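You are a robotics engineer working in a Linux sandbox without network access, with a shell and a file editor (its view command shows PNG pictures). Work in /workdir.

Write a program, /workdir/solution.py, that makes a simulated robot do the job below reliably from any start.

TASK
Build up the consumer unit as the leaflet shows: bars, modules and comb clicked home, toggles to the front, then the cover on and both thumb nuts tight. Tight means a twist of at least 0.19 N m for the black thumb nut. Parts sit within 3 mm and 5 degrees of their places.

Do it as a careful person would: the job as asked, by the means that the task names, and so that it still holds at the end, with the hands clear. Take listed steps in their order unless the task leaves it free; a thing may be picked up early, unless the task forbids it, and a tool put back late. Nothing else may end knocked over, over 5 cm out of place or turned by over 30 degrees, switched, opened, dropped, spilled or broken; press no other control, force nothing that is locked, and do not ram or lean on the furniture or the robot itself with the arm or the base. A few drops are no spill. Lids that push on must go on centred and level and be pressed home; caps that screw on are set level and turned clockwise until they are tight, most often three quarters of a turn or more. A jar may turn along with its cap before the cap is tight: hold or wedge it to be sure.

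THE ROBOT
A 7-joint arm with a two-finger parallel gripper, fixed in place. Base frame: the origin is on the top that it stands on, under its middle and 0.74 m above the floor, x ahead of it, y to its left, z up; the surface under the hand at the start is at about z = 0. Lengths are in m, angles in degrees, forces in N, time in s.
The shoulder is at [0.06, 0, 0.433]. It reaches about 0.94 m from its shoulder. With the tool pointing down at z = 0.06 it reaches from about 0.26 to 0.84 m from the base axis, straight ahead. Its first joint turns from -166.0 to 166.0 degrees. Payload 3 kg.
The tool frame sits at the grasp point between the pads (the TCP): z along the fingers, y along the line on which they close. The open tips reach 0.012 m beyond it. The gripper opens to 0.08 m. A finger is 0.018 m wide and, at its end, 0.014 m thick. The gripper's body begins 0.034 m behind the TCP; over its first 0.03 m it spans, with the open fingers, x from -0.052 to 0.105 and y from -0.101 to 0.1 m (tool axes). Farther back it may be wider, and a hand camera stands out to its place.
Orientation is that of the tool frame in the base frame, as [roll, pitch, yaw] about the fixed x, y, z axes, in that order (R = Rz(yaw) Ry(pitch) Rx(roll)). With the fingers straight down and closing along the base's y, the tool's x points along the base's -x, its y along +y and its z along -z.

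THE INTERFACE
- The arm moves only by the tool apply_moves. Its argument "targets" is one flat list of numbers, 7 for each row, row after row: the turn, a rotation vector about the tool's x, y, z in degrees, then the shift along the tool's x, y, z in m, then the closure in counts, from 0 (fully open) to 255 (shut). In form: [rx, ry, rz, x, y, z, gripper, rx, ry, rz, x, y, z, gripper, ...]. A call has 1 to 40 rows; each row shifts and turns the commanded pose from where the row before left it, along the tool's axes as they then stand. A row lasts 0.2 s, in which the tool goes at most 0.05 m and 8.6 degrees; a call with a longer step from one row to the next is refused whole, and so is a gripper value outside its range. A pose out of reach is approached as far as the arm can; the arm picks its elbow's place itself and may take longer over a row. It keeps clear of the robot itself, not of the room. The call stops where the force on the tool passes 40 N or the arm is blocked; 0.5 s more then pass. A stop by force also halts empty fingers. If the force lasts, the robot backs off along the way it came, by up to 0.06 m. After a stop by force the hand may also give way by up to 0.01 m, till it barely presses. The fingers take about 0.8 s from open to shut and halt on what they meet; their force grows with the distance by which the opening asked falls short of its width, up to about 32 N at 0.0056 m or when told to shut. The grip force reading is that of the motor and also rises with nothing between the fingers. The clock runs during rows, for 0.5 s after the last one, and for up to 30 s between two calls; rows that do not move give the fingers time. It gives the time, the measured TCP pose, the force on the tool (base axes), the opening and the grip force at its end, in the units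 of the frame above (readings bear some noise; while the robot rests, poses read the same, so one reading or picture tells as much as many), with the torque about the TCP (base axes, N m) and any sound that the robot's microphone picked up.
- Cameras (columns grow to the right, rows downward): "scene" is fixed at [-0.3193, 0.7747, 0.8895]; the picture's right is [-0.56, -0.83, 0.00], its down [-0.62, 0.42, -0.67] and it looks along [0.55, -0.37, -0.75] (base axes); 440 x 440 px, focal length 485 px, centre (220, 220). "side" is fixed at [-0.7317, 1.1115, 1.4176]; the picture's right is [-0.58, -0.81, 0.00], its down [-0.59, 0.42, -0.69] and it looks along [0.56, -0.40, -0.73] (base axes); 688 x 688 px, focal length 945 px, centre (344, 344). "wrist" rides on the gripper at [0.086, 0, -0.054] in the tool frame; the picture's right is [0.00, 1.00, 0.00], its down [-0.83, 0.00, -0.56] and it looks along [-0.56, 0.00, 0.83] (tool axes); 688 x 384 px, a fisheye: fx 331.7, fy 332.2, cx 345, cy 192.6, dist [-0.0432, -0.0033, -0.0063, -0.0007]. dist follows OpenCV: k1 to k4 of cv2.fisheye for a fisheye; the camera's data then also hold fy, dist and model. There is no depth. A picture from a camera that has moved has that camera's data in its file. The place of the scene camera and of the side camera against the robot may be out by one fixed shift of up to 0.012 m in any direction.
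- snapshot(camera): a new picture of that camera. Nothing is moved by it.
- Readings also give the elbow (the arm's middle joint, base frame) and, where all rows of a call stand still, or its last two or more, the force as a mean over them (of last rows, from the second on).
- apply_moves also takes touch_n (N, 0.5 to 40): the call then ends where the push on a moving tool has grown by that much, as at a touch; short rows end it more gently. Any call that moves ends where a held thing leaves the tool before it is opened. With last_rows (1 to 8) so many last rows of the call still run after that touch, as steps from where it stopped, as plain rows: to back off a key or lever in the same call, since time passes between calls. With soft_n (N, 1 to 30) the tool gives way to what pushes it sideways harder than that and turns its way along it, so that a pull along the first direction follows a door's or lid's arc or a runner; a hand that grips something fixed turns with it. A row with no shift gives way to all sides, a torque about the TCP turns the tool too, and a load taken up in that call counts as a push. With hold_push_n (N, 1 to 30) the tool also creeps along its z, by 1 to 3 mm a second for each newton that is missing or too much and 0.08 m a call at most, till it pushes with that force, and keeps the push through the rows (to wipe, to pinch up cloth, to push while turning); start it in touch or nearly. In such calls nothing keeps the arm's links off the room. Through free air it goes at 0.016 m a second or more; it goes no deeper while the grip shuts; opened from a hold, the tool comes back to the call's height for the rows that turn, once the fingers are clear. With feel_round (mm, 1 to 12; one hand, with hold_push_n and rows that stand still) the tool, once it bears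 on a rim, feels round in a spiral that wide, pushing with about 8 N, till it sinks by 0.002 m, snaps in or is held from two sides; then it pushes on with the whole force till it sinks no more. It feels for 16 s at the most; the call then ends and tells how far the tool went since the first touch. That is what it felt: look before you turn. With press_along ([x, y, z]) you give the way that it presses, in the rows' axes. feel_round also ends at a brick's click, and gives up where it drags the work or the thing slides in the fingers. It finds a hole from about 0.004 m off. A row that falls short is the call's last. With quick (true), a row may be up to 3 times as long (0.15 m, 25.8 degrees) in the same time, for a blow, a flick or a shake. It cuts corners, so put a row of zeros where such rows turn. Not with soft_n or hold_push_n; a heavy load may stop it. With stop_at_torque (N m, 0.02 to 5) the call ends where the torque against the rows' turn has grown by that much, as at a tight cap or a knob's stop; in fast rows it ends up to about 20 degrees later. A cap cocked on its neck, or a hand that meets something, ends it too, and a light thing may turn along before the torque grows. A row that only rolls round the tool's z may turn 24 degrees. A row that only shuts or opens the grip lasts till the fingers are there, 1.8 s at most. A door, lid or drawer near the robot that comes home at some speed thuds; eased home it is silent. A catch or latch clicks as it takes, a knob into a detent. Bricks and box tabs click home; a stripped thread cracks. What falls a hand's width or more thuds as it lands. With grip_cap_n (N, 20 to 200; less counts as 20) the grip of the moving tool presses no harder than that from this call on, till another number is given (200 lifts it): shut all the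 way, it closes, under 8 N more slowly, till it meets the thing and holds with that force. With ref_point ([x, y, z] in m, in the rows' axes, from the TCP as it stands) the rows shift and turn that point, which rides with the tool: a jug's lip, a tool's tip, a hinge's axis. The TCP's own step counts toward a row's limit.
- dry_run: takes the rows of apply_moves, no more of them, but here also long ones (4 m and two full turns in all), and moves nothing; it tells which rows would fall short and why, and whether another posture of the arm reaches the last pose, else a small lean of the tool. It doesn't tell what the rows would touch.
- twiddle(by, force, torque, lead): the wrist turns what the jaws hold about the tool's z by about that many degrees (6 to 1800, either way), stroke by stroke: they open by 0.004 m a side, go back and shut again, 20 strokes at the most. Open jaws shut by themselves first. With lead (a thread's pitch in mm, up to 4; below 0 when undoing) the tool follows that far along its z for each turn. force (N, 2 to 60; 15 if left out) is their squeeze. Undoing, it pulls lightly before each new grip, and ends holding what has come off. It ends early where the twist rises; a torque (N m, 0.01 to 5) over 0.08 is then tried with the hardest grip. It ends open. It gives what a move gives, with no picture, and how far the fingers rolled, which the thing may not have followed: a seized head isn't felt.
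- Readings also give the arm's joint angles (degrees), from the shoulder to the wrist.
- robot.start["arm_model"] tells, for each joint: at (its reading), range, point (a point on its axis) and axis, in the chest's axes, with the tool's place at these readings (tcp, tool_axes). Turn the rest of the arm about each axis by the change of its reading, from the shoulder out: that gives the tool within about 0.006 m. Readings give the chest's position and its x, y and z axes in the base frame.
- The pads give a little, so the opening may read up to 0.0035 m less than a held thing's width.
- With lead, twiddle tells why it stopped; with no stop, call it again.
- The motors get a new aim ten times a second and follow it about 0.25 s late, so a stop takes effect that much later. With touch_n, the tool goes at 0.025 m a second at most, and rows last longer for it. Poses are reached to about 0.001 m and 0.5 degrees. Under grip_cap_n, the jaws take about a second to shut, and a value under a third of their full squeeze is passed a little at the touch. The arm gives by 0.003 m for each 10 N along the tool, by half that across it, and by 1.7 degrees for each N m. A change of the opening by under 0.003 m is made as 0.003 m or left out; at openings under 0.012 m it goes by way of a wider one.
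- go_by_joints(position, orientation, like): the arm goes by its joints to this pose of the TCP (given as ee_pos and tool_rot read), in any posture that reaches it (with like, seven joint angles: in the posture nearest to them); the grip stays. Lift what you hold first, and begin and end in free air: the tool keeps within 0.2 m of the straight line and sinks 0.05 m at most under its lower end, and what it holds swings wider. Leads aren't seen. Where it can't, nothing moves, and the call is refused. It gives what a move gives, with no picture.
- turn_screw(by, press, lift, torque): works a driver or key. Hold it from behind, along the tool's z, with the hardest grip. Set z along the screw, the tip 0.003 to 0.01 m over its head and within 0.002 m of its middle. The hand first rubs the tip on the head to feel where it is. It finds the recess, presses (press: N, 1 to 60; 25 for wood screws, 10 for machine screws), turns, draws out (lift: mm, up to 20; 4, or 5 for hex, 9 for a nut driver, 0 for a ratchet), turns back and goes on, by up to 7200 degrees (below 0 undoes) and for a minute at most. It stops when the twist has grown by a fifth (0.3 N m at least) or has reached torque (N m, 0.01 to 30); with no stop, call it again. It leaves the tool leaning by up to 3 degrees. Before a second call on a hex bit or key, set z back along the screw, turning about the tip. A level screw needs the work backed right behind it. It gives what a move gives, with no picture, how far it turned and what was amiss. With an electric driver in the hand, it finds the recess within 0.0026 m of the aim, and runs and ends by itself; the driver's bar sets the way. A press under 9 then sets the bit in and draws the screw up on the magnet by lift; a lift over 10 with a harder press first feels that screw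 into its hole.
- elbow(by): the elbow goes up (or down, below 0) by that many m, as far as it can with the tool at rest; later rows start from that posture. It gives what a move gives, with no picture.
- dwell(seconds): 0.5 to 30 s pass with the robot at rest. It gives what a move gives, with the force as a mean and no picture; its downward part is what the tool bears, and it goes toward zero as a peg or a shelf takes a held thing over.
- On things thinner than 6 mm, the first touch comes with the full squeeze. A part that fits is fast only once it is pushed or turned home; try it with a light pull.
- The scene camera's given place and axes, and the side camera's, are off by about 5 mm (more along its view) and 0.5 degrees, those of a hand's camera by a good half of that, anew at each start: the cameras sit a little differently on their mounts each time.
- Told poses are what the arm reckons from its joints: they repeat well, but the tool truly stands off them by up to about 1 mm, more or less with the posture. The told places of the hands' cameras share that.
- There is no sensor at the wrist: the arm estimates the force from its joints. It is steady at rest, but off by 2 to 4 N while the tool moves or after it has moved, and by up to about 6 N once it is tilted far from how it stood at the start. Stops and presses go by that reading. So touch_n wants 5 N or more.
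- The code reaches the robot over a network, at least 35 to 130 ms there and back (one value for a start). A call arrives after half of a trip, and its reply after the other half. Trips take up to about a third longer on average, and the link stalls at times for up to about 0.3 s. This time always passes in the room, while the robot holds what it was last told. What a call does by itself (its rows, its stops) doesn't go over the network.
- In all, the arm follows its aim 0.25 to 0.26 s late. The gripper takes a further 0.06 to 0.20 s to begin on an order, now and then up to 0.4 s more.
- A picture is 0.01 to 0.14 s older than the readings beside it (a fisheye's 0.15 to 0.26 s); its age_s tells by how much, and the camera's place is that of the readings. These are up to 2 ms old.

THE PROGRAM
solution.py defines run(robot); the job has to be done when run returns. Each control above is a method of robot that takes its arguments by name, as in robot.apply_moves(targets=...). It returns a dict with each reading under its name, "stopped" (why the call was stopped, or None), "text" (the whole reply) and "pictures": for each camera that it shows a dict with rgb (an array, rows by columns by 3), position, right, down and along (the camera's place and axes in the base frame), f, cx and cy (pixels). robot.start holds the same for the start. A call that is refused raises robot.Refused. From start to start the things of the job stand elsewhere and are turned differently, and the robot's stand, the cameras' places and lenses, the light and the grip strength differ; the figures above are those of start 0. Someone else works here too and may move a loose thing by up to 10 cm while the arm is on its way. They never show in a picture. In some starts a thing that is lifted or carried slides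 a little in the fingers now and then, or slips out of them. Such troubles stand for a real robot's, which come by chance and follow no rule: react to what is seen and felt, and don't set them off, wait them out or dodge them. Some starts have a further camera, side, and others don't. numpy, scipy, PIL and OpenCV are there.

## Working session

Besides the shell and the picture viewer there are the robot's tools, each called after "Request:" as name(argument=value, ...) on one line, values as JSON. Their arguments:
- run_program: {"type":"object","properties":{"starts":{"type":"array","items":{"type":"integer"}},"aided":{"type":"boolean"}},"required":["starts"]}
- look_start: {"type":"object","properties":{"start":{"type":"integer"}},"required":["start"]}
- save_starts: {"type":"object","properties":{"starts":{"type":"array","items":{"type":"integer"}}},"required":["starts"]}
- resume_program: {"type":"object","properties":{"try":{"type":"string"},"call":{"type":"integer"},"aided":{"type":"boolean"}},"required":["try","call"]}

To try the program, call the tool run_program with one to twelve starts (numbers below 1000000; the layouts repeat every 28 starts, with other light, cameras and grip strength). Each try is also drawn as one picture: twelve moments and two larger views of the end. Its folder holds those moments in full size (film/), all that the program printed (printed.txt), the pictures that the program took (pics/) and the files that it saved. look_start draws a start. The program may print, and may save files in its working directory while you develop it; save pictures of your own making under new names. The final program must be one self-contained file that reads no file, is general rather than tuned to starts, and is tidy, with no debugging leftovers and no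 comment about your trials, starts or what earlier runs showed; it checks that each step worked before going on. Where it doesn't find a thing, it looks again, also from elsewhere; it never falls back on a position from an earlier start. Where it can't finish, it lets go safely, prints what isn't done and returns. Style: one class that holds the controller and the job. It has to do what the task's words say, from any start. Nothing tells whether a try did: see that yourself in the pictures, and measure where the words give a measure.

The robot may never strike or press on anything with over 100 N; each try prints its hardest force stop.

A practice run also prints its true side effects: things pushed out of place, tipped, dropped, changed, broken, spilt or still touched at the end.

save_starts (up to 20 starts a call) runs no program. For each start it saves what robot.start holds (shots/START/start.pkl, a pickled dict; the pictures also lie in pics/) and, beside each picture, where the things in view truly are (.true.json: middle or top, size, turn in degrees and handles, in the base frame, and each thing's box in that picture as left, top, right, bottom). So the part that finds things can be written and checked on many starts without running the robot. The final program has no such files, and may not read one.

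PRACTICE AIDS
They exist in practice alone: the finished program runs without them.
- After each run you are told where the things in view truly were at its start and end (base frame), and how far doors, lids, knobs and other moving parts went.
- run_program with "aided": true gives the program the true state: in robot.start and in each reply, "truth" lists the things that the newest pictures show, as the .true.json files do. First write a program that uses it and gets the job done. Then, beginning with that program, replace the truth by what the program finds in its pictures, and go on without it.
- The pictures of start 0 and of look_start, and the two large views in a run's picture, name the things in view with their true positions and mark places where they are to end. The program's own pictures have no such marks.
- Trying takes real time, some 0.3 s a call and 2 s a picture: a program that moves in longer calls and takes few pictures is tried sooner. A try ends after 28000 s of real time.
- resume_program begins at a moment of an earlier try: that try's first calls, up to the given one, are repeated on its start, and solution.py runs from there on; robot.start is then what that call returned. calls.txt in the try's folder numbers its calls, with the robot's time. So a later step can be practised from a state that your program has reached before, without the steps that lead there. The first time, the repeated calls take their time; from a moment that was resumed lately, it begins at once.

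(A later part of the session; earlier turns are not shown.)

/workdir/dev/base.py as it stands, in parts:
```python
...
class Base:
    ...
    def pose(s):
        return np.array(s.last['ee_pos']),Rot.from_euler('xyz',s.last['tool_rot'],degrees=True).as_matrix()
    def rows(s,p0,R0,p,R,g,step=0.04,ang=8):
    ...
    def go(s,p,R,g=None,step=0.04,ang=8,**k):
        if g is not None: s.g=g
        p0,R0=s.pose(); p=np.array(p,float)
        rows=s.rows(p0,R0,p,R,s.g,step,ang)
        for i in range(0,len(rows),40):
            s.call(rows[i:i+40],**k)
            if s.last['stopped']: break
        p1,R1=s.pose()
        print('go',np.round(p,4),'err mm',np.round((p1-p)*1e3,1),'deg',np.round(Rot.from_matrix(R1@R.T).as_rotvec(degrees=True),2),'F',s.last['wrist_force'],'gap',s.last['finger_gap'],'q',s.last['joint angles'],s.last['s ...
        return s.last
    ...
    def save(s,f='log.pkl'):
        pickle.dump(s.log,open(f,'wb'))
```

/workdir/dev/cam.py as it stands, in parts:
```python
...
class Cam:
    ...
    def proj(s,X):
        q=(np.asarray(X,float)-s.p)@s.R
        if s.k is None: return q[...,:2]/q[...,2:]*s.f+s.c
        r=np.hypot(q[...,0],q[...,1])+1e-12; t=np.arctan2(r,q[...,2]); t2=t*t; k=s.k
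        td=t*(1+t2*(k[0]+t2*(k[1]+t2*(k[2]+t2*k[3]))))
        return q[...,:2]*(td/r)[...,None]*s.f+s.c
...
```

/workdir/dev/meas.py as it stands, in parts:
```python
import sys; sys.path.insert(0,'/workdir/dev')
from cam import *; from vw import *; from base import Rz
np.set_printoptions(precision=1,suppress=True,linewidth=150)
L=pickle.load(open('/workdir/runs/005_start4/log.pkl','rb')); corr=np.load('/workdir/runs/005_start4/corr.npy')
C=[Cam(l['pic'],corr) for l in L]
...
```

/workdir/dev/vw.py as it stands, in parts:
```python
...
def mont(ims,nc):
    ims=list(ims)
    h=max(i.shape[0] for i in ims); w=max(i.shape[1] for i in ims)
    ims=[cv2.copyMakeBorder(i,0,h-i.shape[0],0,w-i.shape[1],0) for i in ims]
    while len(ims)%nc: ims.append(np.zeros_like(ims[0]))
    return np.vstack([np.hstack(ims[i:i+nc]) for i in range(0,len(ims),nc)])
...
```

View /workdir/v/b.png

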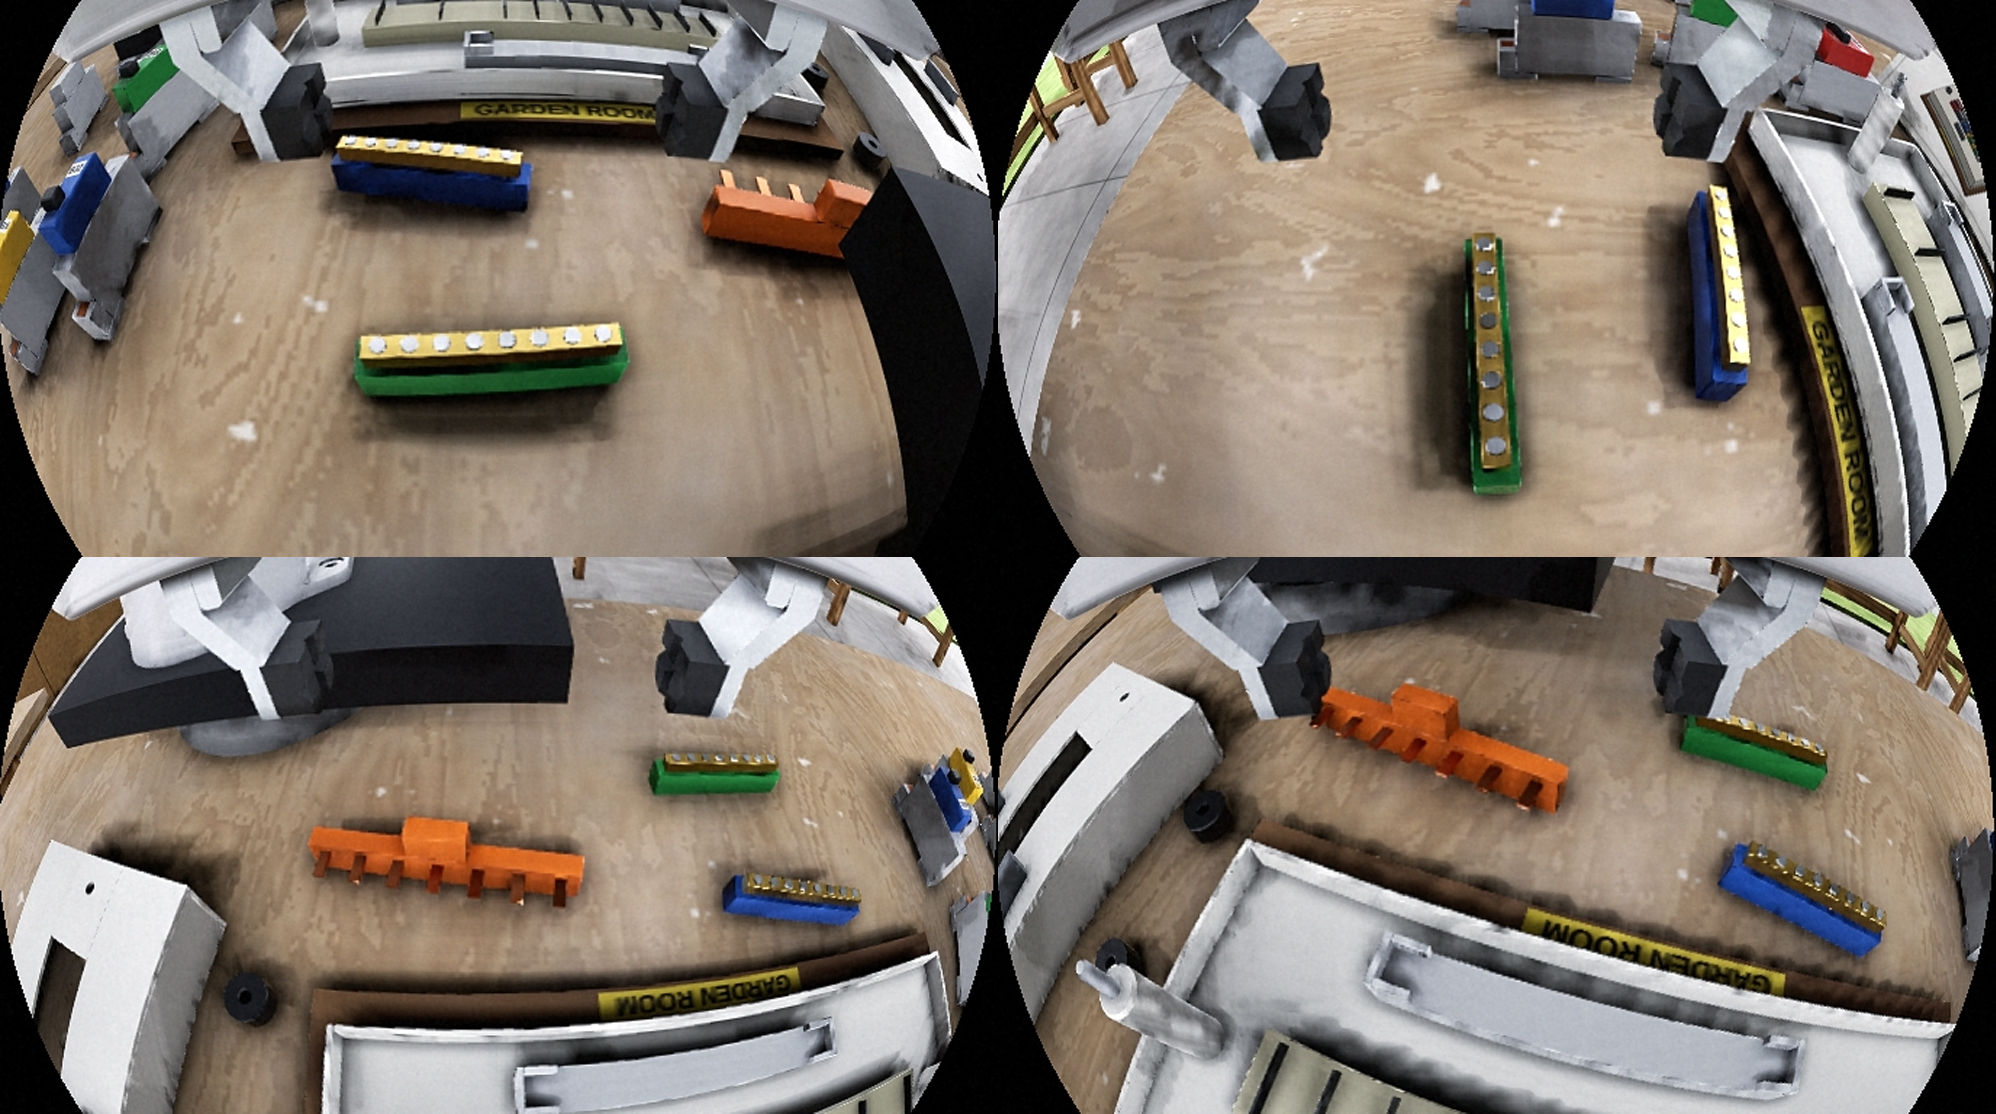

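```bash
cd /workdir; cat > dev/vis.py <<'E'
import numpy as np, cv2
from scipy.spatial.transform import Rotation as Rot

PAINT = dict(wood=(165,135,105), board=(85,50,32), label=(175,155,35), white=(205,205,205), grey=(160,162,168),
             rail=(165,165,135), black=(38,38,40), slate=(95,98,104), red=(205,35,30), blue=(30,75,175),
             yellow=(220,175,35), green=(30,135,60), orange=(215,100,35), brass=(185,145,60))
INDEX = {n:i for i,n in enumerate(PAINT)}

def features(rgb):
    r,g,b = np.moveaxis(np.asarray(rgb,np.float32),-1,0); s=r+g+b+30
    return np.stack([0.25*np.log(s),1.5*(r-g)/s,0.9*(r+g-2*b)/s],-1)
LOOK = features(list(PAINT.values()))
def pose(p=(0,0,0),R=np.eye(3)):
    T=np.eye(4); T[:3,:3]=R; T[:3,3]=p; return T
def turn(deg,axis='z'): return Rot.from_euler(axis,deg,degrees=True).as_matrix()
def apply(T,X): return np.asarray(X)@T[:3,:3].T+T[:3,3]
inv=np.linalg.inv
def unit(v): return v/(np.linalg.norm(v,axis=-1,keepdims=True)+1e-12)

class Shape:
    """solids: (paint, x0,x1,y0,y1,z0,z1[, round]) in mm"""
    def __init__(s,solids,step=2.5,like=None):
        a=np.array([d[1:7] for d in solids],float).reshape(-1,3,2)/1000
        s.lo,s.hi=a.min(2),a.max(2); s.paint=np.array([INDEX[d[0]] for d in solids]); s.round=np.array([len(d)>7 for d in solids])
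        s.bounds=np.array([s.lo.min(0),s.hi.max(0)])
        if like is None:
            own,frac,tan=[],[],[]
            for i,size in enumerate(s.hi-s.lo):
                if s.round[i]:
                    t=np.linspace(0,2*np.pi,max(12,int(size[0]*3140/step)),endpoint=False)
                    for z in (0,1):
                        frac.append(np.c_[.5+.5*np.cos(t),.5+.5*np.sin(t),0*t+z]); tan.append(np.c_[-np.sin(t),np.cos(t),0*t]); own.append(np.full(len(t),i))
                    continue
                for ax in range(3):
                    n=int(size[ax]*1000/step+.4)
                    for u,v in ((0,0),(0,1),(1,0),(1,1)):
                        frac.append(np.roll(np.c_[(np.arange(n)+.5)/max(n,1),np.full(n,u),np.full(n,v)],ax,1)); tan.append(np.tile(np.eye(3)[ax],(n,1))); own.append(np.full(n,i))
            s.own,s.frac,s.tangents=np.concatenate(own),np.vstack(frac),np.vstack(tan)
        else: s.own,s.frac,s.tangents=like.own,like.frac,like.tangents
        s.points=s.lo[s.own]+s.frac*(s.hi-s.lo)[s.own]
    def cast(s,o,d):
        """nearest hit: distance, paint, face"""
        d=np.where(np.abs(d)<1e-9,1e-9,d); n=len(d)
        dist=np.full(n,np.inf); paint=np.zeros(n,int); face=np.full(n,2)
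        t=(s.bounds[:,None]-o)/d
        m=np.flatnonzero((t.min(0).max(1)<=t.max(0).min(1))&(t.max(0).min(1)>0))
        if not len(m): return dist,paint,face
        d=d[m]; a=(s.lo-o)/d[:,None]; b=(s.hi-o)/d[:,None]
        near,far=np.minimum(a,b),np.maximum(a,b)
        if s.round.any():
            r=s.round; c=(s.lo[r,:2]+s.hi[r,:2])/2-o[:2]; A=(d[:,:2]**2).sum(1)[:,None]; B=d[:,:2]@c.T
            D=B*B-A*((c*c).sum(1)-((s.hi[r,0]-s.lo[r,0])/2)**2); root=np.sqrt(np.maximum(D,0))
            near[:,r,:2]=np.where(D>0,(B-root)/A,np.inf)[...,None]; far[:,r,:2]=((B+root)/A)[...,None]
        t=near.max(2); t[(t>far.min(2))|(t<0)]=np.inf
        k=t.argmin(1); i=np.arange(len(m))
        dist[m],paint[m],face[m]=t[i,k],s.paint[k],near[i,k].argmax(1)
        return dist,paint,face

def cast(things,o,d):
    dist=np.where(d[:,2]<-1e-6,-(o[2]+1e-4)/np.minimum(d[:,2],-1e-6),9.); paint=np.zeros(len(d),int); face=np.full(len(d),2); who=np.full(len(d),-1)
    for k,(shape,T) in enumerate(things):
        t,p,f=shape.cast((o-T[:3,3])@T[:3,:3],d@T[:3,:3]); m=t<dist
        dist[m],paint[m],face[m],who[m]=t[m],p[m],f[m],k
    return dist,paint,face,who

def outline(cam,things,k=0):
    """visible edge samples of things[k]: index, image normal, expected contrast"""
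    shape,T=things[k]; X=apply(T,shape.points); uv=cam.proj(X)
    i=np.flatnonzero((uv>5).all(1)&(uv<[682,378]).all(1)&(np.linalg.norm(uv-cam.c,axis=1)<335))
    t=cam.proj(X[i]+1e-3*shape.tangents[i]@T[:3,:3].T)-uv[i]; r=np.linalg.norm(X[i]-cam.p,axis=1)
    ok=np.linalg.norm(t,axis=1)*r>0.1; i,t,r=i[ok],unit(t[ok]),r[ok]
    ok=cast(things,cam.p,unit(X[i]-cam.p))[0]>r-4e-4; i,t,r=i[ok],t[ok],r[ok]
    n=t[:,::-1]*[1,-1]
    d,p,f,w=(a.reshape(4,-1) for a in cast(things,cam.p,cam.ray(np.vstack([uv[i]+e*n for e in (-.3,.3,-2.,2.)]))))
    jump=np.abs(d[0]-d[1])>0.003
    ok=((p[0]!=p[1])|(f[0]!=f[1])|jump)&(np.minimum(d[0],d[1])>r-0.002)&(np.minimum(d[2],d[3])>r-0.012)
    clean=(p[0]==p[2])&(p[1]==p[3])&(f[0]==f[2])&(f[1]==f[3])
    return i[ok],n[ok],(LOOK[p[1]]-LOOK[p[0]])[ok],np.where(clean,1,.3)[ok]

def sample(img,uv):
    uv=uv.astype(np.float32); return cv2.remap(img,uv[...,0],uv[...,1],cv2.INTER_LINEAR,borderMode=cv2.BORDER_REPLICATE)

def edge_peaks(img,uv,n,e,reach):
    s=np.arange(-reach-2,reach+2.1,.5); line=uv[:,None]+s[None,:,None]*n[:,None]; t=(n[:,::-1]*[1,-1])[:,None]
    c=sum(sample(img,line+k*t) for k in (-1.5,0,1.5))/3
    g=np.linalg.norm(c[:,5:-3]-c[:,3:-5],axis=2); F=features(c); dF=F[:,8:]-F[:,:-8]
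    size=np.linalg.norm(e,axis=1)[:,None]; cos=np.einsum('nsk,nk->ns',unit(dF),unit(e))
    agree=np.where(size>0.09,np.clip(cos*1.4-.2,.02,1)*np.clip(np.linalg.norm(dF,axis=2)/(.5*size+1e-6),.1,1),.4)
    a,b,c2=g[:,:-2],g[:,1:-1],g[:,2:]
    peak=(b>=a)&(b>c2); pos=s[5:-5]+.25*(a-c2)/np.minimum(a-2*b+c2,-1e-6)
    rel=b/(c[:,5:-5].mean(2)+40)
    return np.where(peak,pos,0),peak*agree[:,1:-1]*rel**2/(rel**2+.15**2)

def assign(pos,score,shift,sigma):
    r=pos-shift[:,None]; w=score*np.exp(-.5*(r/sigma)**2); W=w.sum(1)
    return (w*r).sum(1)/(W+1e-9),W*np.minimum(score.max(1),1)/(W+.15*score.max(1)+.02)

def gradient(cam,X,n):
    uv=cam.proj(X); return np.stack([((cam.proj(X+1e-5*e)-uv)*n).sum(1)/1e-5 for e in np.eye(3)],1)
E
cat > dev/geo.py <<'E'
import sys; sys.path.insert(0,'/workdir/dev')
from vis import *
def cradle(x0,x1,y0,y1,P):
    f,t,w,l=P['hf'],P['ht'],P['hw'],P['hl']
    o=[('grey',x0,x1,y0,y1,P['fl'],f)]
    for a,sg in ((x0,1),(x1,-1)):
        o+=[('grey',a,a+sg*w,y0,y1,f,t),('grey',a,a+sg*l,y0,y0+w,f,t),('grey',a,a+sg*l,y1-w,y1,f,t)]
    return o
UNIT=dict(bz=12,lx=55,ly0=-98,ly1=-84,tx=167.5,ty=78.5,tz=30,tw=2.5,fl=14,rx=122,ry=17,rz=29,p=20.4,fw=1.5,fy=15,fz=33.5,px=150,pr=7,pz=70,sr=3,sz=89,
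  hf=28,ht=35,hw=2.5,hl=12,cx0=-55,cx1=95,cy0=-63.5,cy1=-45,ax0=-110,ax1=-12,bx0=4,bx1=102,by0=50.5,by1=71.5)
def unit_(P):
    g=lambda *k:[P[x] for x in k]; tx,ty,tz,tw,bz=g('tx','ty','tz','tw','bz')
    o=[('board',-185,185,-100,100,0,bz),('label',-P['lx'],P['lx'],P['ly0'],P['ly1'],bz-1,bz+.2),('white',-tx,tx,-ty,ty,bz,P['fl']),('rail',-P['rx'],P['rx'],-P['ry'],P['ry'],P['fl'],P['rz'])]
    for s in (1,-1):
        o+=[('white',-tx,tx,s*ty,s*(ty-tw),bz,tz),('white',s*tx,s*(tx-tw),-ty,ty,bz,tz)]
        o+=[(c,s*P['px']-r,s*P['px']+r,-r,r,P['fl'],z,1) for c,r,z in (('white',P['pr'],P['pz']),('grey',P['sr'],P['sz']))]
    for k in (0,2,4,5,6,7,8,9,10,11):
        x=(k-5.5)*P['p']; o.append(('black',x-P['fw']/2,x+P['fw']/2,-P['fy'],P['fy'],P['rz'],P['fz']))
    return o+cradle(*g('cx0','cx1','cy0','cy1'),P)+cradle(*g('ax0','ax1','by0','by1'),P)+cradle(*g('bx0','bx1','by0','by1'),P)
MOD=dict(w=9,y0=-30,z0=4,z1=46,lz=24,f0=-18,f1=18,n0=-22.5,n1=22.5,nz=65,ti=3,t0=-13,t1=-5,tz=73,l0=7,l1=17,li=2)
def mod_(P,col='yellow',ex=0,tog='black'):
    w=P['w']+ex
    o=[('grey',-w,w,P['y0'],41,P['z0'],P['z1']),('grey',-w,w,-41,P['y0'],P['z0'],P['lz']),('grey',-w,w,-41,P['f0'],0,P['z0']),('grey',-w,w,P['f1'],41,0,P['z0']),(col,-w,w,P['n0'],P['n1'],P['z1'],P['nz'])]
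    if col!='grey': o+=[(tog,P['ti']-w,w-P['ti'],P['t0'],P['t1'],P['nz'],P['tz']),('white',P['li']-w,w-P['li'],P['l0'],P['l1'],P['nz']-1,P['nz']+.2)]
    return o
BAR=dict(x=45,y=7,z=16,sx=42,sy=4,sz=24.5)
def bar_(P,col='green'): return [(col,-P['x'],P['x'],-P['y'],P['y'],0,P['z']),('brass',-P['sx'],P['sx'],-P['sy'],P['sy'],P['z'],P['sz'])]
COMB=dict(x=70,y0=-13.5,y1=-1.5,z=24,gx=15,g0=-13.5,g1=-1.5,gz=40,p=20.4,tw=3,t1=13.5,tz0=20,tz1=22)
def comb_(P): return [('orange',-P['x'],P['x'],P['y0'],P['y1'],0,P['z']),('orange',-P['gx'],P['gx'],P['g0'],P['g1'],P['z'],P['gz'])]+[('orange',k*P['p']-P['tw'],k*P['p']+P['tw'],P['y1'],P['t1'],P['tz0'],P['tz1']) for k in range(-3,4)]
COVER=dict(x=170,y=80,z=46,t=3,wx=111,wy=23,hx=150,hr=3.5,gx=30,g0=49,g1=61,gz=62)
def cover_(P):
    x,y,z,t=P['x'],P['y'],P['z'],P['t']; o=[]
    for s in (1,-1):
        o+=[('white',-x,x,s*P['wy'],s*y,z-t,z),('white',s*P['wx'],s*x,-y,y,z-t,z),('white',-x,x,s*y,s*(y-2),0,z),('white',s*x,s*(x-2),-y,y,0,z),
            ('slate',-P['gx'],P['gx'],s*P['g0'],s*P['g1'],z,P['gz']),('black',s*P['hx']-P['hr'],s*P['hx']+P['hr'],-P['hr'],P['hr'],z-.5,z+.05,1)]
    return o
NUT=dict(r=12.5,z=16,hr=3.3)
def nut_(P): return [('black',-P['r'],P['r'],-P['r'],P['r'],0,P['z'],1),('black',-P['hr'],P['hr'],-P['hr'],P['hr'],P['z']-.5,P['z']+.05,1)]
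FINGERS=lambda gap:Shape([d for s in (1,-1) for d in (('black',-11,11,s*(gap/2-2),s*(gap/2+16),-12,14),('white',-12,12,s*(gap/2),s*(gap/2+28),-36,-8))]+[('white',-30,30,-102,102,-70,-32)],step=50)
E
cat > dev/fitgeo.py <<'E'
import sys,json; sys.path.insert(0,'/workdir/dev')
from geo import *; from cam import Cam; from vw import *
np.set_printoptions(precision=2,suppress=True,linewidth=170)
def load(run):
    L=pickle.load(open(run+'/log.pkl','rb')); corr=np.load(run+'/corr.npy'); C=[]
    for l in L:
        c=Cam(l['pic'],corr); c.img=cv2.GaussianBlur(c.rgb.astype(np.float32),(0,0),.6); r=l['read']
        c.hand=(FINGERS(r['finger_gap']*1e3),pose(r['ee_pos'],Rot.from_euler('xyz',r['tool_rot'],degrees=True).as_matrix())); C.append(c)
    return L,C,corr
def fit(items,C,corr,P,free,others=(),cal=False,sig=(4,3,2,1.5,1,1,1),psd=3,vsd=1):
    """items: list of [builder,T,views]; P params shared"""
    P=dict(P); P0=dict(P); views=sorted({v for it in items for v in it[2]}); nP=len(free); nI=3*len(items); N=nP+nI+6+6*len(views); corr=corr.copy(); dv={v:np.zeros(6) for v in views}
    for sg in sig:
        for v in views: C[v].set(corr+dv[v])
        S=[Shape(it[0](P),1.5) for it in items]; things=[(s,it[1]) for s,it in zip(S,items)]+list(others); Js=[];PS=[];SC=[];Ws=[]
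        for k,it in enumerate(items):
            T=it[1]; dP=[(Shape(it[0]({**P,f:P[f]+.01}),like=S[k]).points-S[k].points)*100@T[:3,:3].T for f in free]
            for v in it[2]:
                c=C[v]; i,n,e,w=outline(c,things+[c.hand],k)
                if len(i)<5: continue
                X=apply(T,S[k].points[i]); g=gradient(c,X,n); J=np.zeros((len(i),N))
                for a in range(nP): J[:,a]=(g*dP[a][i]).sum(1)
                J[:,nP+3*k:nP+3*k+2]=g[:,:2]; J[:,nP+3*k+2]=np.cross(X-T[:3,3],g)[:,2]
                Jc=-np.c_[g@c.R,np.cross(X-c.p,g)@c.R]; J[:,nP+nI:nP+nI+6]=Jc*cal; a=nP+nI+6+6*views.index(v); J[:,a:a+6]=Jc
                ps,sc=edge_peaks(c.img,c.proj(X),n,e,10); Js.append(J);PS.append(ps);SC.append(sc);Ws.append(w)
        J,ps,sc,w0=np.vstack(Js),np.vstack(PS),np.vstack(SC),np.concatenate(Ws)
        sd=np.r_[[psd]*nP,[.01,.01,.1]*len(items),[.005]*3,[.01]*3,([.0003*vsd]*3+[.001*vsd]*3)*len(views)]
        x0=np.r_[[P[f]-P0[f] for f in free],np.zeros(nI+6),np.concatenate([dv[v] for v in views])]; x=np.zeros(N); lam=20/sd**2
        for _ in range(6):
            r,w=assign(ps,sc,J@x,sg); w=w*w0; H=(J*w[:,None]).T@J+np.diag(lam); x+=np.linalg.solve(H,(J*w[:,None]).T@r-lam*(x+x0))
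        for a,f in enumerate(free): P[f]+=x[a]
        for k,it in enumerate(items):
            d=x[nP+3*k:nP+3*k+3]; it[1]=pose(it[1][:3,3]+[d[0],d[1],0],turn(np.degrees(d[2]))@it[1][:3,:3])
        corr+=x[nP+nI:nP+nI+6]
        for a,v in enumerate(views): dv[v]+=x[nP+nI+6+6*a:][:6]
    for v in views: C[v].set(corr+dv[v])
    s=np.sqrt(np.diag(np.linalg.inv(H))*10)
    print(', '.join(f'{f}={P[f]:.2f}'+('?' if s[a]>.4 else '') for a,f in enumerate(free)))
    for it in items: print('  pose',it[1][:2,3]*1e3,round(np.degrees(np.arctan2(it[1][1,0],it[1][0,0])),2),end='')
    print('\n corr',corr[:3]*1e3,np.degrees(corr[3:]),'rms',np.sqrt((w*r*r).sum()/w.sum()).round(2),'w',w.mean().round(2),'dv sd',np.std([dv[v] for v in views],0)*[1e3,1e3,1e3,57,57,57])
    return P,corr
def draw(c,things,ks,k=2,box=None):
    im=cv2.resize(c.rgb[:,:,::-1].copy(),None,fx=k,fy=k,interpolation=cv2.INTER_CUBIC); U=[]
    for j in ks:
        i,n,e,w=outline(c,things+[c.hand],j); uv=(c.proj(apply(things[j][1],things[j][0].points[i]))+.5)*k-.5; U.append(uv)
        for p in uv: cv2.circle(im,(int(p[0]*16),int(p[1]*16)),12,(255,0,255),-1,cv2.LINE_AA,4)
    if box:
        m=np.vstack(U).mean(0).astype(int); im=cv2.getRectSubPix(im,box,(float(m[0]),float(m[1])))
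    return im[::-1,::-1]
E
cat > /tmp/f1.py <<'E'
import sys; sys.path.insert(0,'/workdir/dev')
from fitgeo import *
L,C,corr=load('runs/005_start4')
it=[[unit_,pose([.367,.283,0],turn(-89)),list(range(16))]]
P,corr=fit(it,C,corr,UNIT,[],cal=True,sig=(4,3,2))
P,corr=fit(it,C,corr,UNIT,list(UNIT),cal=True)
np.save('runs/005_start4/corr.npy',corr); json.dump(P,open('dev/unit.json','w'))
th=[(Shape(unit_(P),1.5),it[0][1])]
cv2.imwrite('v/b.png',mont([draw(C[v],th,[0],2.4) for v in (6,11)],1))
E
time python3 /tmp/f1.py
```

```text
  pose [366.67 284.28] -88.91
 corr [ 1.07  1.56 -2.67] [-0.32 -0.06  0.15] rms 1.2 w 0.32 dv sd [0.26 0.38 0.36 0.03 0.04 0.04]
bz=11.36?, lx=55.20, ly0=-97.65, ly1=-83.59, tx=169.98, ty=79.83, tz=29.25?, tw=-0.05, fl=12.21?, rx=120.00, ry=17.23, rz=29.26?, p=20.04, fw=0.75, fy=14.94, fz=35.44?, px=150.10, pr=8.91, pz=70.60?, sr=1.98, sz=88.70?, hf=28.83?, ht=34.99?, hw=-0.05, hl=15.09, cx0=-53.33, cx1=93.58, cy0=-63.22, cy1=-44.49, ax0=-108.55, ax1=-11.73, bx0=11.88, bx1=108.55, by0=50.00, by1=70.77
  pose [367.01 284.12] -88.87
 corr [ 1.13  2.12 -3.69] [-0.17 -0.07  0.1 ] rms 0.47 w 0.33 dv sd [0.22 0.23 0.26 0.03 0.03 0.03]
real	0m34.205s
user	0m37.554s
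sys	0m2.801s
```

View /workdir/v/b.png

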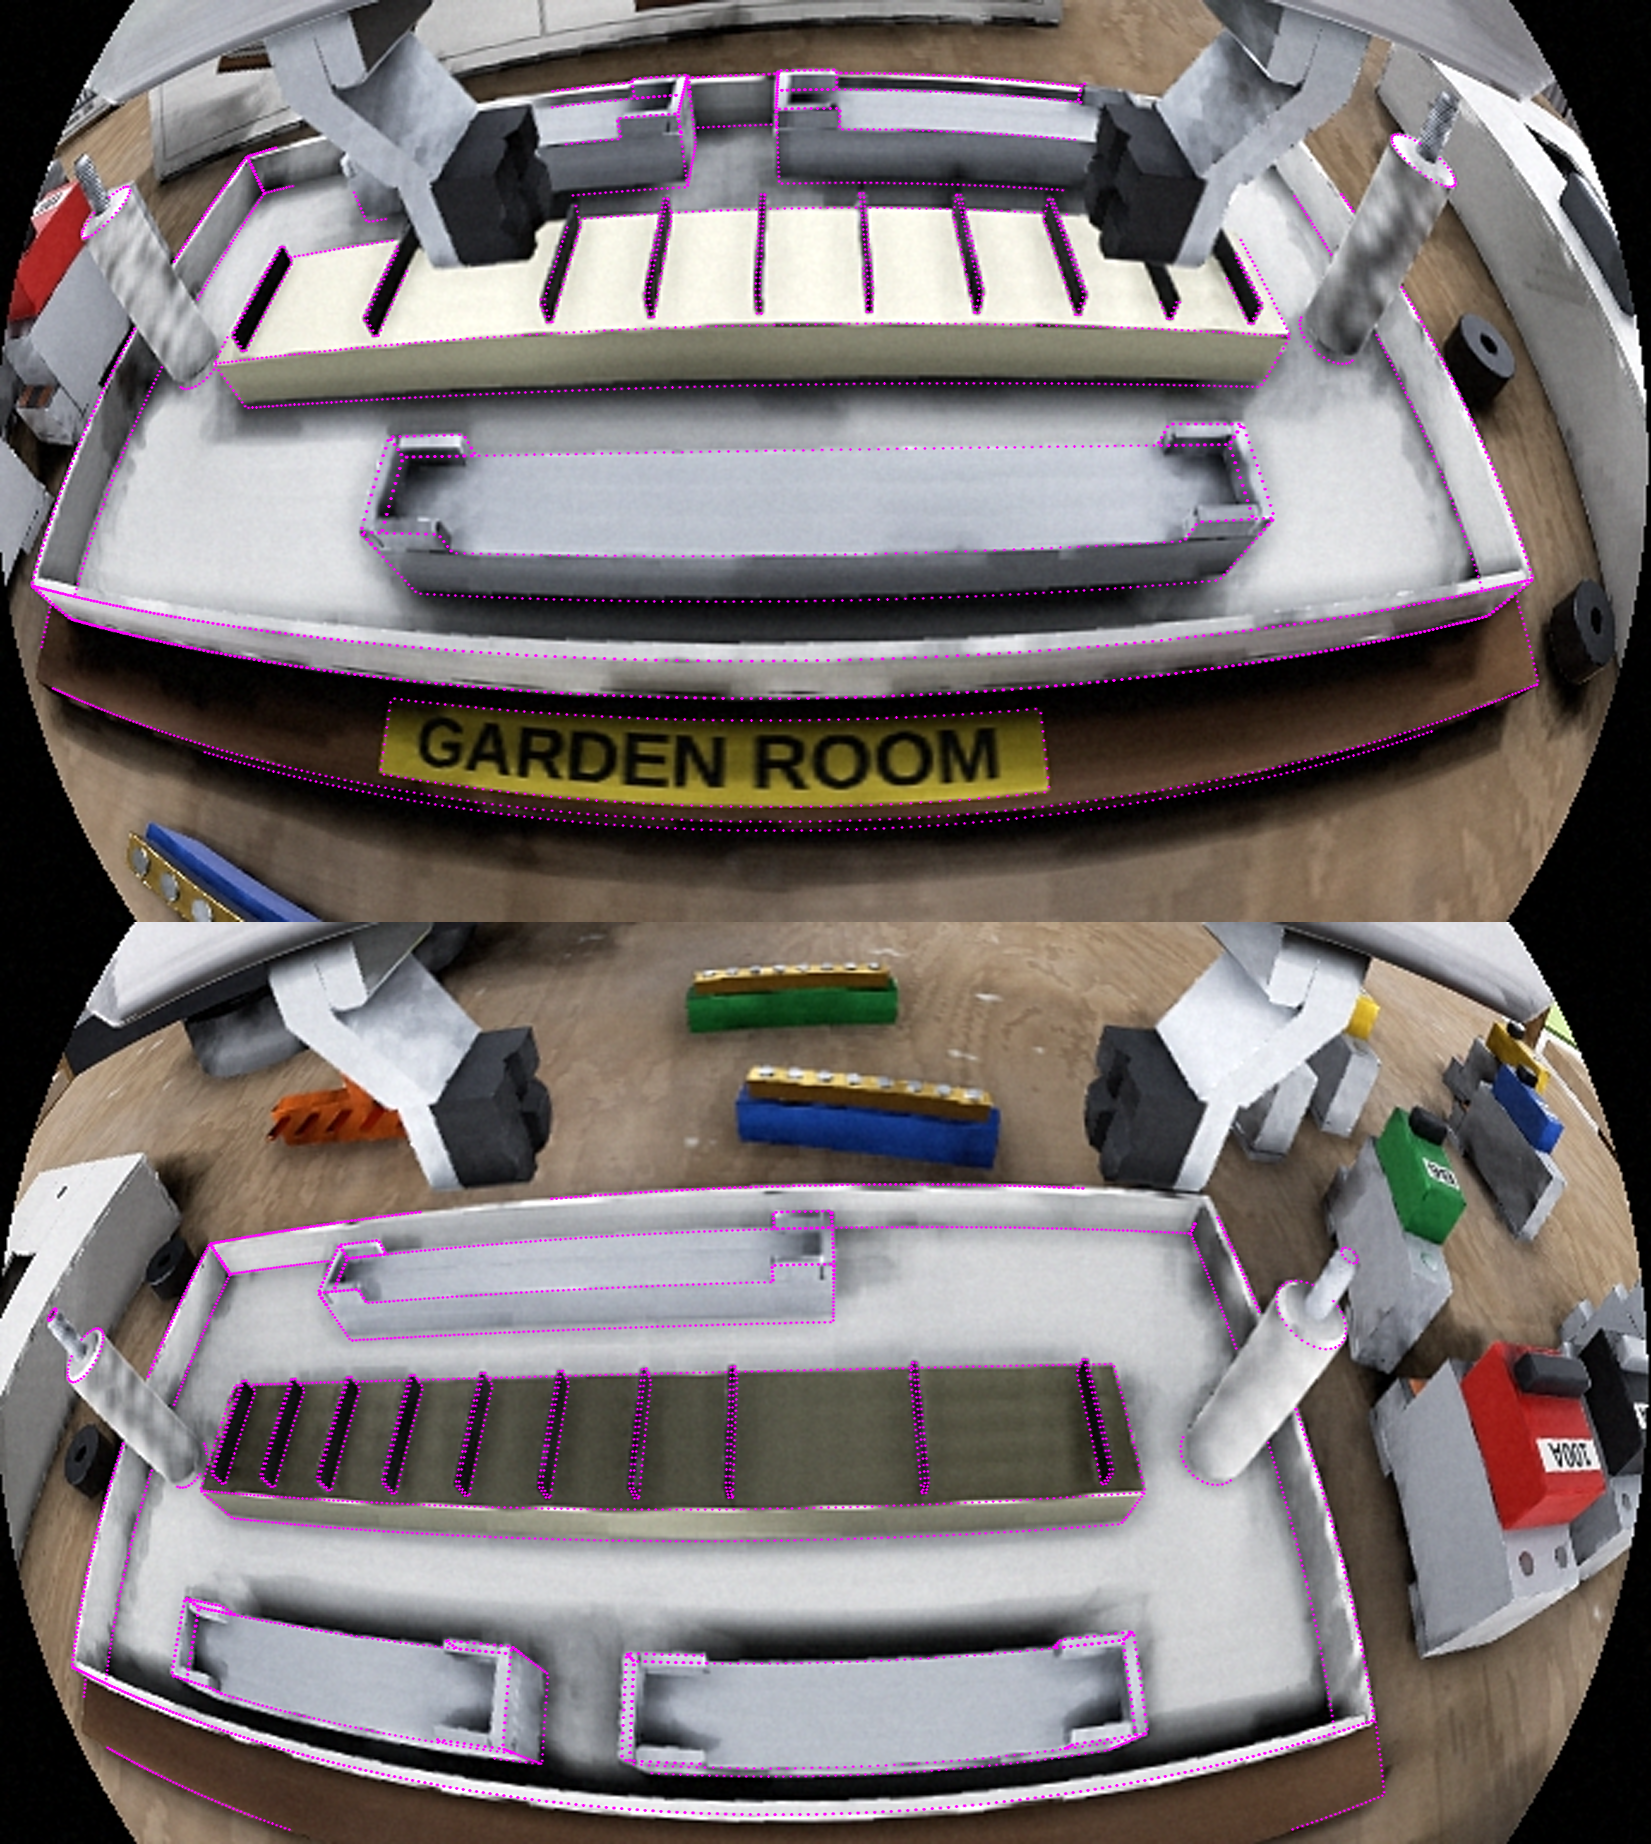

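```bash
cd /workdir; cat > /tmp/f1.py <<'E'
import sys; sys.path.insert(0,'/workdir/dev')
from fitgeo import *
L,C,corr=load('runs/005_start4')
it=[[unit_,pose([.367,.2841,0],turn(-88.87)),list(range(16))]]
P=json.load(open('dev/unit.json')); P.update(tx=170,ty=80,rx=120,p=20,px=150,tw=2.5,hw=2.5,pr=8,sr=3,fw=1,bz=12,tz=30,rz=30,fz=36,fl=14,hf=29.5,ht=35.5,sz=89,pz=71)
P,corr=fit(it,C,corr,P,[k for k in P if k not in 'tx ty rx p px sr sz'.split()],cal=True,sig=(1,.8,.7,.7),psd=1)
np.save('runs/005_start4/corr.npy',corr); json.dump(P,open('dev/unit2.json','w'))
U=(Shape(unit_(P),1.5),it[0][1])
M=[('red',10,'black',(.388,.522),-94,(24,25,26,27,10,9)),('black',10,'grey',(.38,.601),-94,(24,25,26,27,33)),('yellow',0,'black',(.157,.573),-97,(28,29,30,31)),('green',0,'black',(.289,.529),-107,(24,25,27,28,30)),('blue',0,'black',(.185,.512),-89,(28,30,31)),('blue',0,'black',(.21,.68),-89,(28,29,30,31,32,33)),('grey',0,'',(.344,.685),-75,(32,33,34,35))]
it=[[(lambda P,m=m:mod_(P,*m[:3])),pose([*m[3],0],turn(m[4])),m[5]] for m in M]
fit(it,C,corr,MOD,[],[U],sig=(4,3,2))
P,_=fit(it,C,corr,MOD,list(MOD),[U],sig=(2,1.5,1,1))
th=[(Shape(i[0](P),1.5),i[1]) for i in it]+[U]
ims=[draw(C[v],th,[k],2.5,(550,450)) for v,k in ((24,0),(28,2),(32,6))]
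it=[[bar_,pose([.14,.32,0],turn(-87)),(37,38,39,41,42,11)],[lambda P:bar_(P,'blue'),pose([.23,.349,0],turn(-100)),(37,38,39,41,42,11)]]
fit(it,C,corr,BAR,[],[U],sig=(4,3,2))
P,_=fit(it,C,corr,BAR,list(BAR),[U],sig=(2,1.5,1,1)); th=[(Shape(i[0](P),1.5),i[1]) for i in it]+[U]
ims+=[draw(C[37],th,[0],2.5,(550,450))]
it=[[comb_,pose([.208,.153,0],turn(-97)),(21,22,40,41,42,43)]]
P,_=fit(it,C,corr,COMB,[k for k in COMB if k not in ('x','y0','gz')],[U],sig=(4,3,2,1.5,1,1)); th=[(Shape(i[0](P),1.5),i[1]) for i in it]+[U]
ims+=[draw(C[v],th,[0],2.5,(550,450)) for v in (42,21)]
it=[[cover_,pose([.391,-.075,0],turn(-9)),(16,17,18,19,20,21,15)]]
fit(it,C,corr,COVER,[],[U],sig=(4,3,2))
P,_=fit(it,C,corr,COVER,list(COVER),[U],sig=(2,1.5,1,1)); th=[(Shape(i[0](P),1.5),i[1]) for i in it]+[U]
ims+=[draw(C[v],th,[0],1.5,(550,450)) for v in (17,19)]
it=[[nut_,pose([.28,.062,0]),(21,22,15,40,41,12)],[nut_,pose([.372,.062,0]),(21,22,15,40,12)]]
P,_=fit(it,C,corr,NUT,list(NUT),[U],sig=(3,2,1.5,1,1)); th=[(Shape(i[0](P),1.5),i[1]) for i in it]+[U]
ims+=[draw(C[21],th,[0],6,(550,450))]
cv2.imwrite('v/b.png',mont(ims,3))
E
time python3 /tmp/f1.py
```

```text
bz=11.85, lx=55.18, ly0=-97.72, ly1=-83.67, tz=29.62, tw=2.80, fl=14.91, ry=17.28, rz=29.89, fw=0.75, fy=14.91, fz=36.05, pr=8.80, pz=71.08, hf=29.66, ht=35.66, hw=2.66, hl=15.17, cx0=-53.51, cx1=93.53, cy0=-63.51, cy1=-44.63, ax0=-108.58, ax1=-11.54, bx0=11.70, bx1=108.62, by0=49.63, by1=70.57
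  pose [367.11 284.09] -88.87
 corr [ 1.07  2.4  -4.07] [-0.17 -0.06  0.11] rms 0.37 w 0.29 dv sd [0.23 0.22 0.25 0.03 0.03 0.02]

  pose [387.82 522.7 ] -94.49  pose [379.98 601.74] -93.94  pose [156.05 573.83] -97.78  pose [288.12 529.41] -106.37  pose [184.25 512.65] -89.21  pose [210.1 681.3] -88.68  pose [344.72 685.43] -75.6
 corr [ 1.07  2.4  -4.07] [-0.17 -0.06  0.11] rms 0.94 w 0.44 dv sd [0.23 0.21 0.18 0.02 0.02 0.01]
w=8.54, y0=-30.96, z0=5.33, z1=45.51, lz=21.20, f0=-18.45?, f1=18.61?, n0=-22.17, n1=22.13, nz=65.42, ti=2.27, t0=-13.69, t1=-5.59, tz=73.03, l0=7.43, l1=16.62, li=1.63
  pose [388.02 522.69] -94.28  pose [380.24 601.54] -94.12  pose [156.32 573.85] -97.53  pose [288.42 529.38] -106.45  pose [184.43 512.87] -88.96  pose [210.26 681.09] -88.62  pose [344.81 685.25] -75.38
 corr [ 1.07  2.4  -4.07] [-0.17 -0.06  0.11] rms 0.5 w 0.43 dv sd [0.16 0.2  0.17 0.02 0.02 0.02]

  pose [138.93 321.38] -86.78  pose [229.04 350.07] -100.37
 corr [ 1.07  2.4  -4.07] [-0.17 -0.06  0.11] rms 0.99 w 0.44 dv sd [0.16 0.21 0.09 0.03 0.02 0.02]
x=44.81, y=6.67, z=18.03, sx=40.90, sy=3.87, sz=25.68
  pose [139.21 321.15] -86.76  pose [229.08 349.58] -100.4
 corr [ 1.07  2.4  -4.07] [-0.17 -0.06  0.11] rms 0.42 w 0.41 dv sd [0.06 0.17 0.03 0.02 0.01 0.01]
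y1=-2.14, z=22.10?, gx=14.72, g0=-13.33?, g1=-1.33?, p=20.00, tw=3.16, t1=13.33, tz0=17.67, tz1=17.73
  pose [209.12 153.06] -97.31
 corr [ 1.07  2.4  -4.07] [-0.17 -0.06  0.11] rms 0.56 w 0.36 dv sd [0.2  0.22 0.13 0.03 0.03 0.01]

  pose [391.38 -74.42] -9.4
 corr [ 1.07  2.4  -4.07] [-0.17 -0.06  0.11] rms 0.8 w 0.51 dv sd [0.12 0.39 0.23 0.05 0.02 0.02]
x=169.83, y=79.96, z=44.22, t=2.48, wx=110.30, wy=23.77, hx=149.65, hr=3.76, gx=29.48, g0=49.80, g1=60.34, gz=61.72
  pose [391.48 -74.44] -9.38
 corr [ 1.07  2.4  -4.07] [-0.17 -0.06  0.11] rms 0.37 w 0.49 dv sd [0.21 0.24 0.1  0.03 0.03 0.02]
r=12.03, z=16.25?, hr=3.30?
  pose [279.22  62.2 ] -0.02  pose [372.21  62.05] -0.0
 corr [ 1.07  2.4  -4.07] [-0.17 -0.06  0.11] rms 0.8 w 0.34 dv sd [0.03 0.03 0.02 0.   0.   0.  ]
real	0m22.518s
user	0m27.946s
sys	0m1.239s
```

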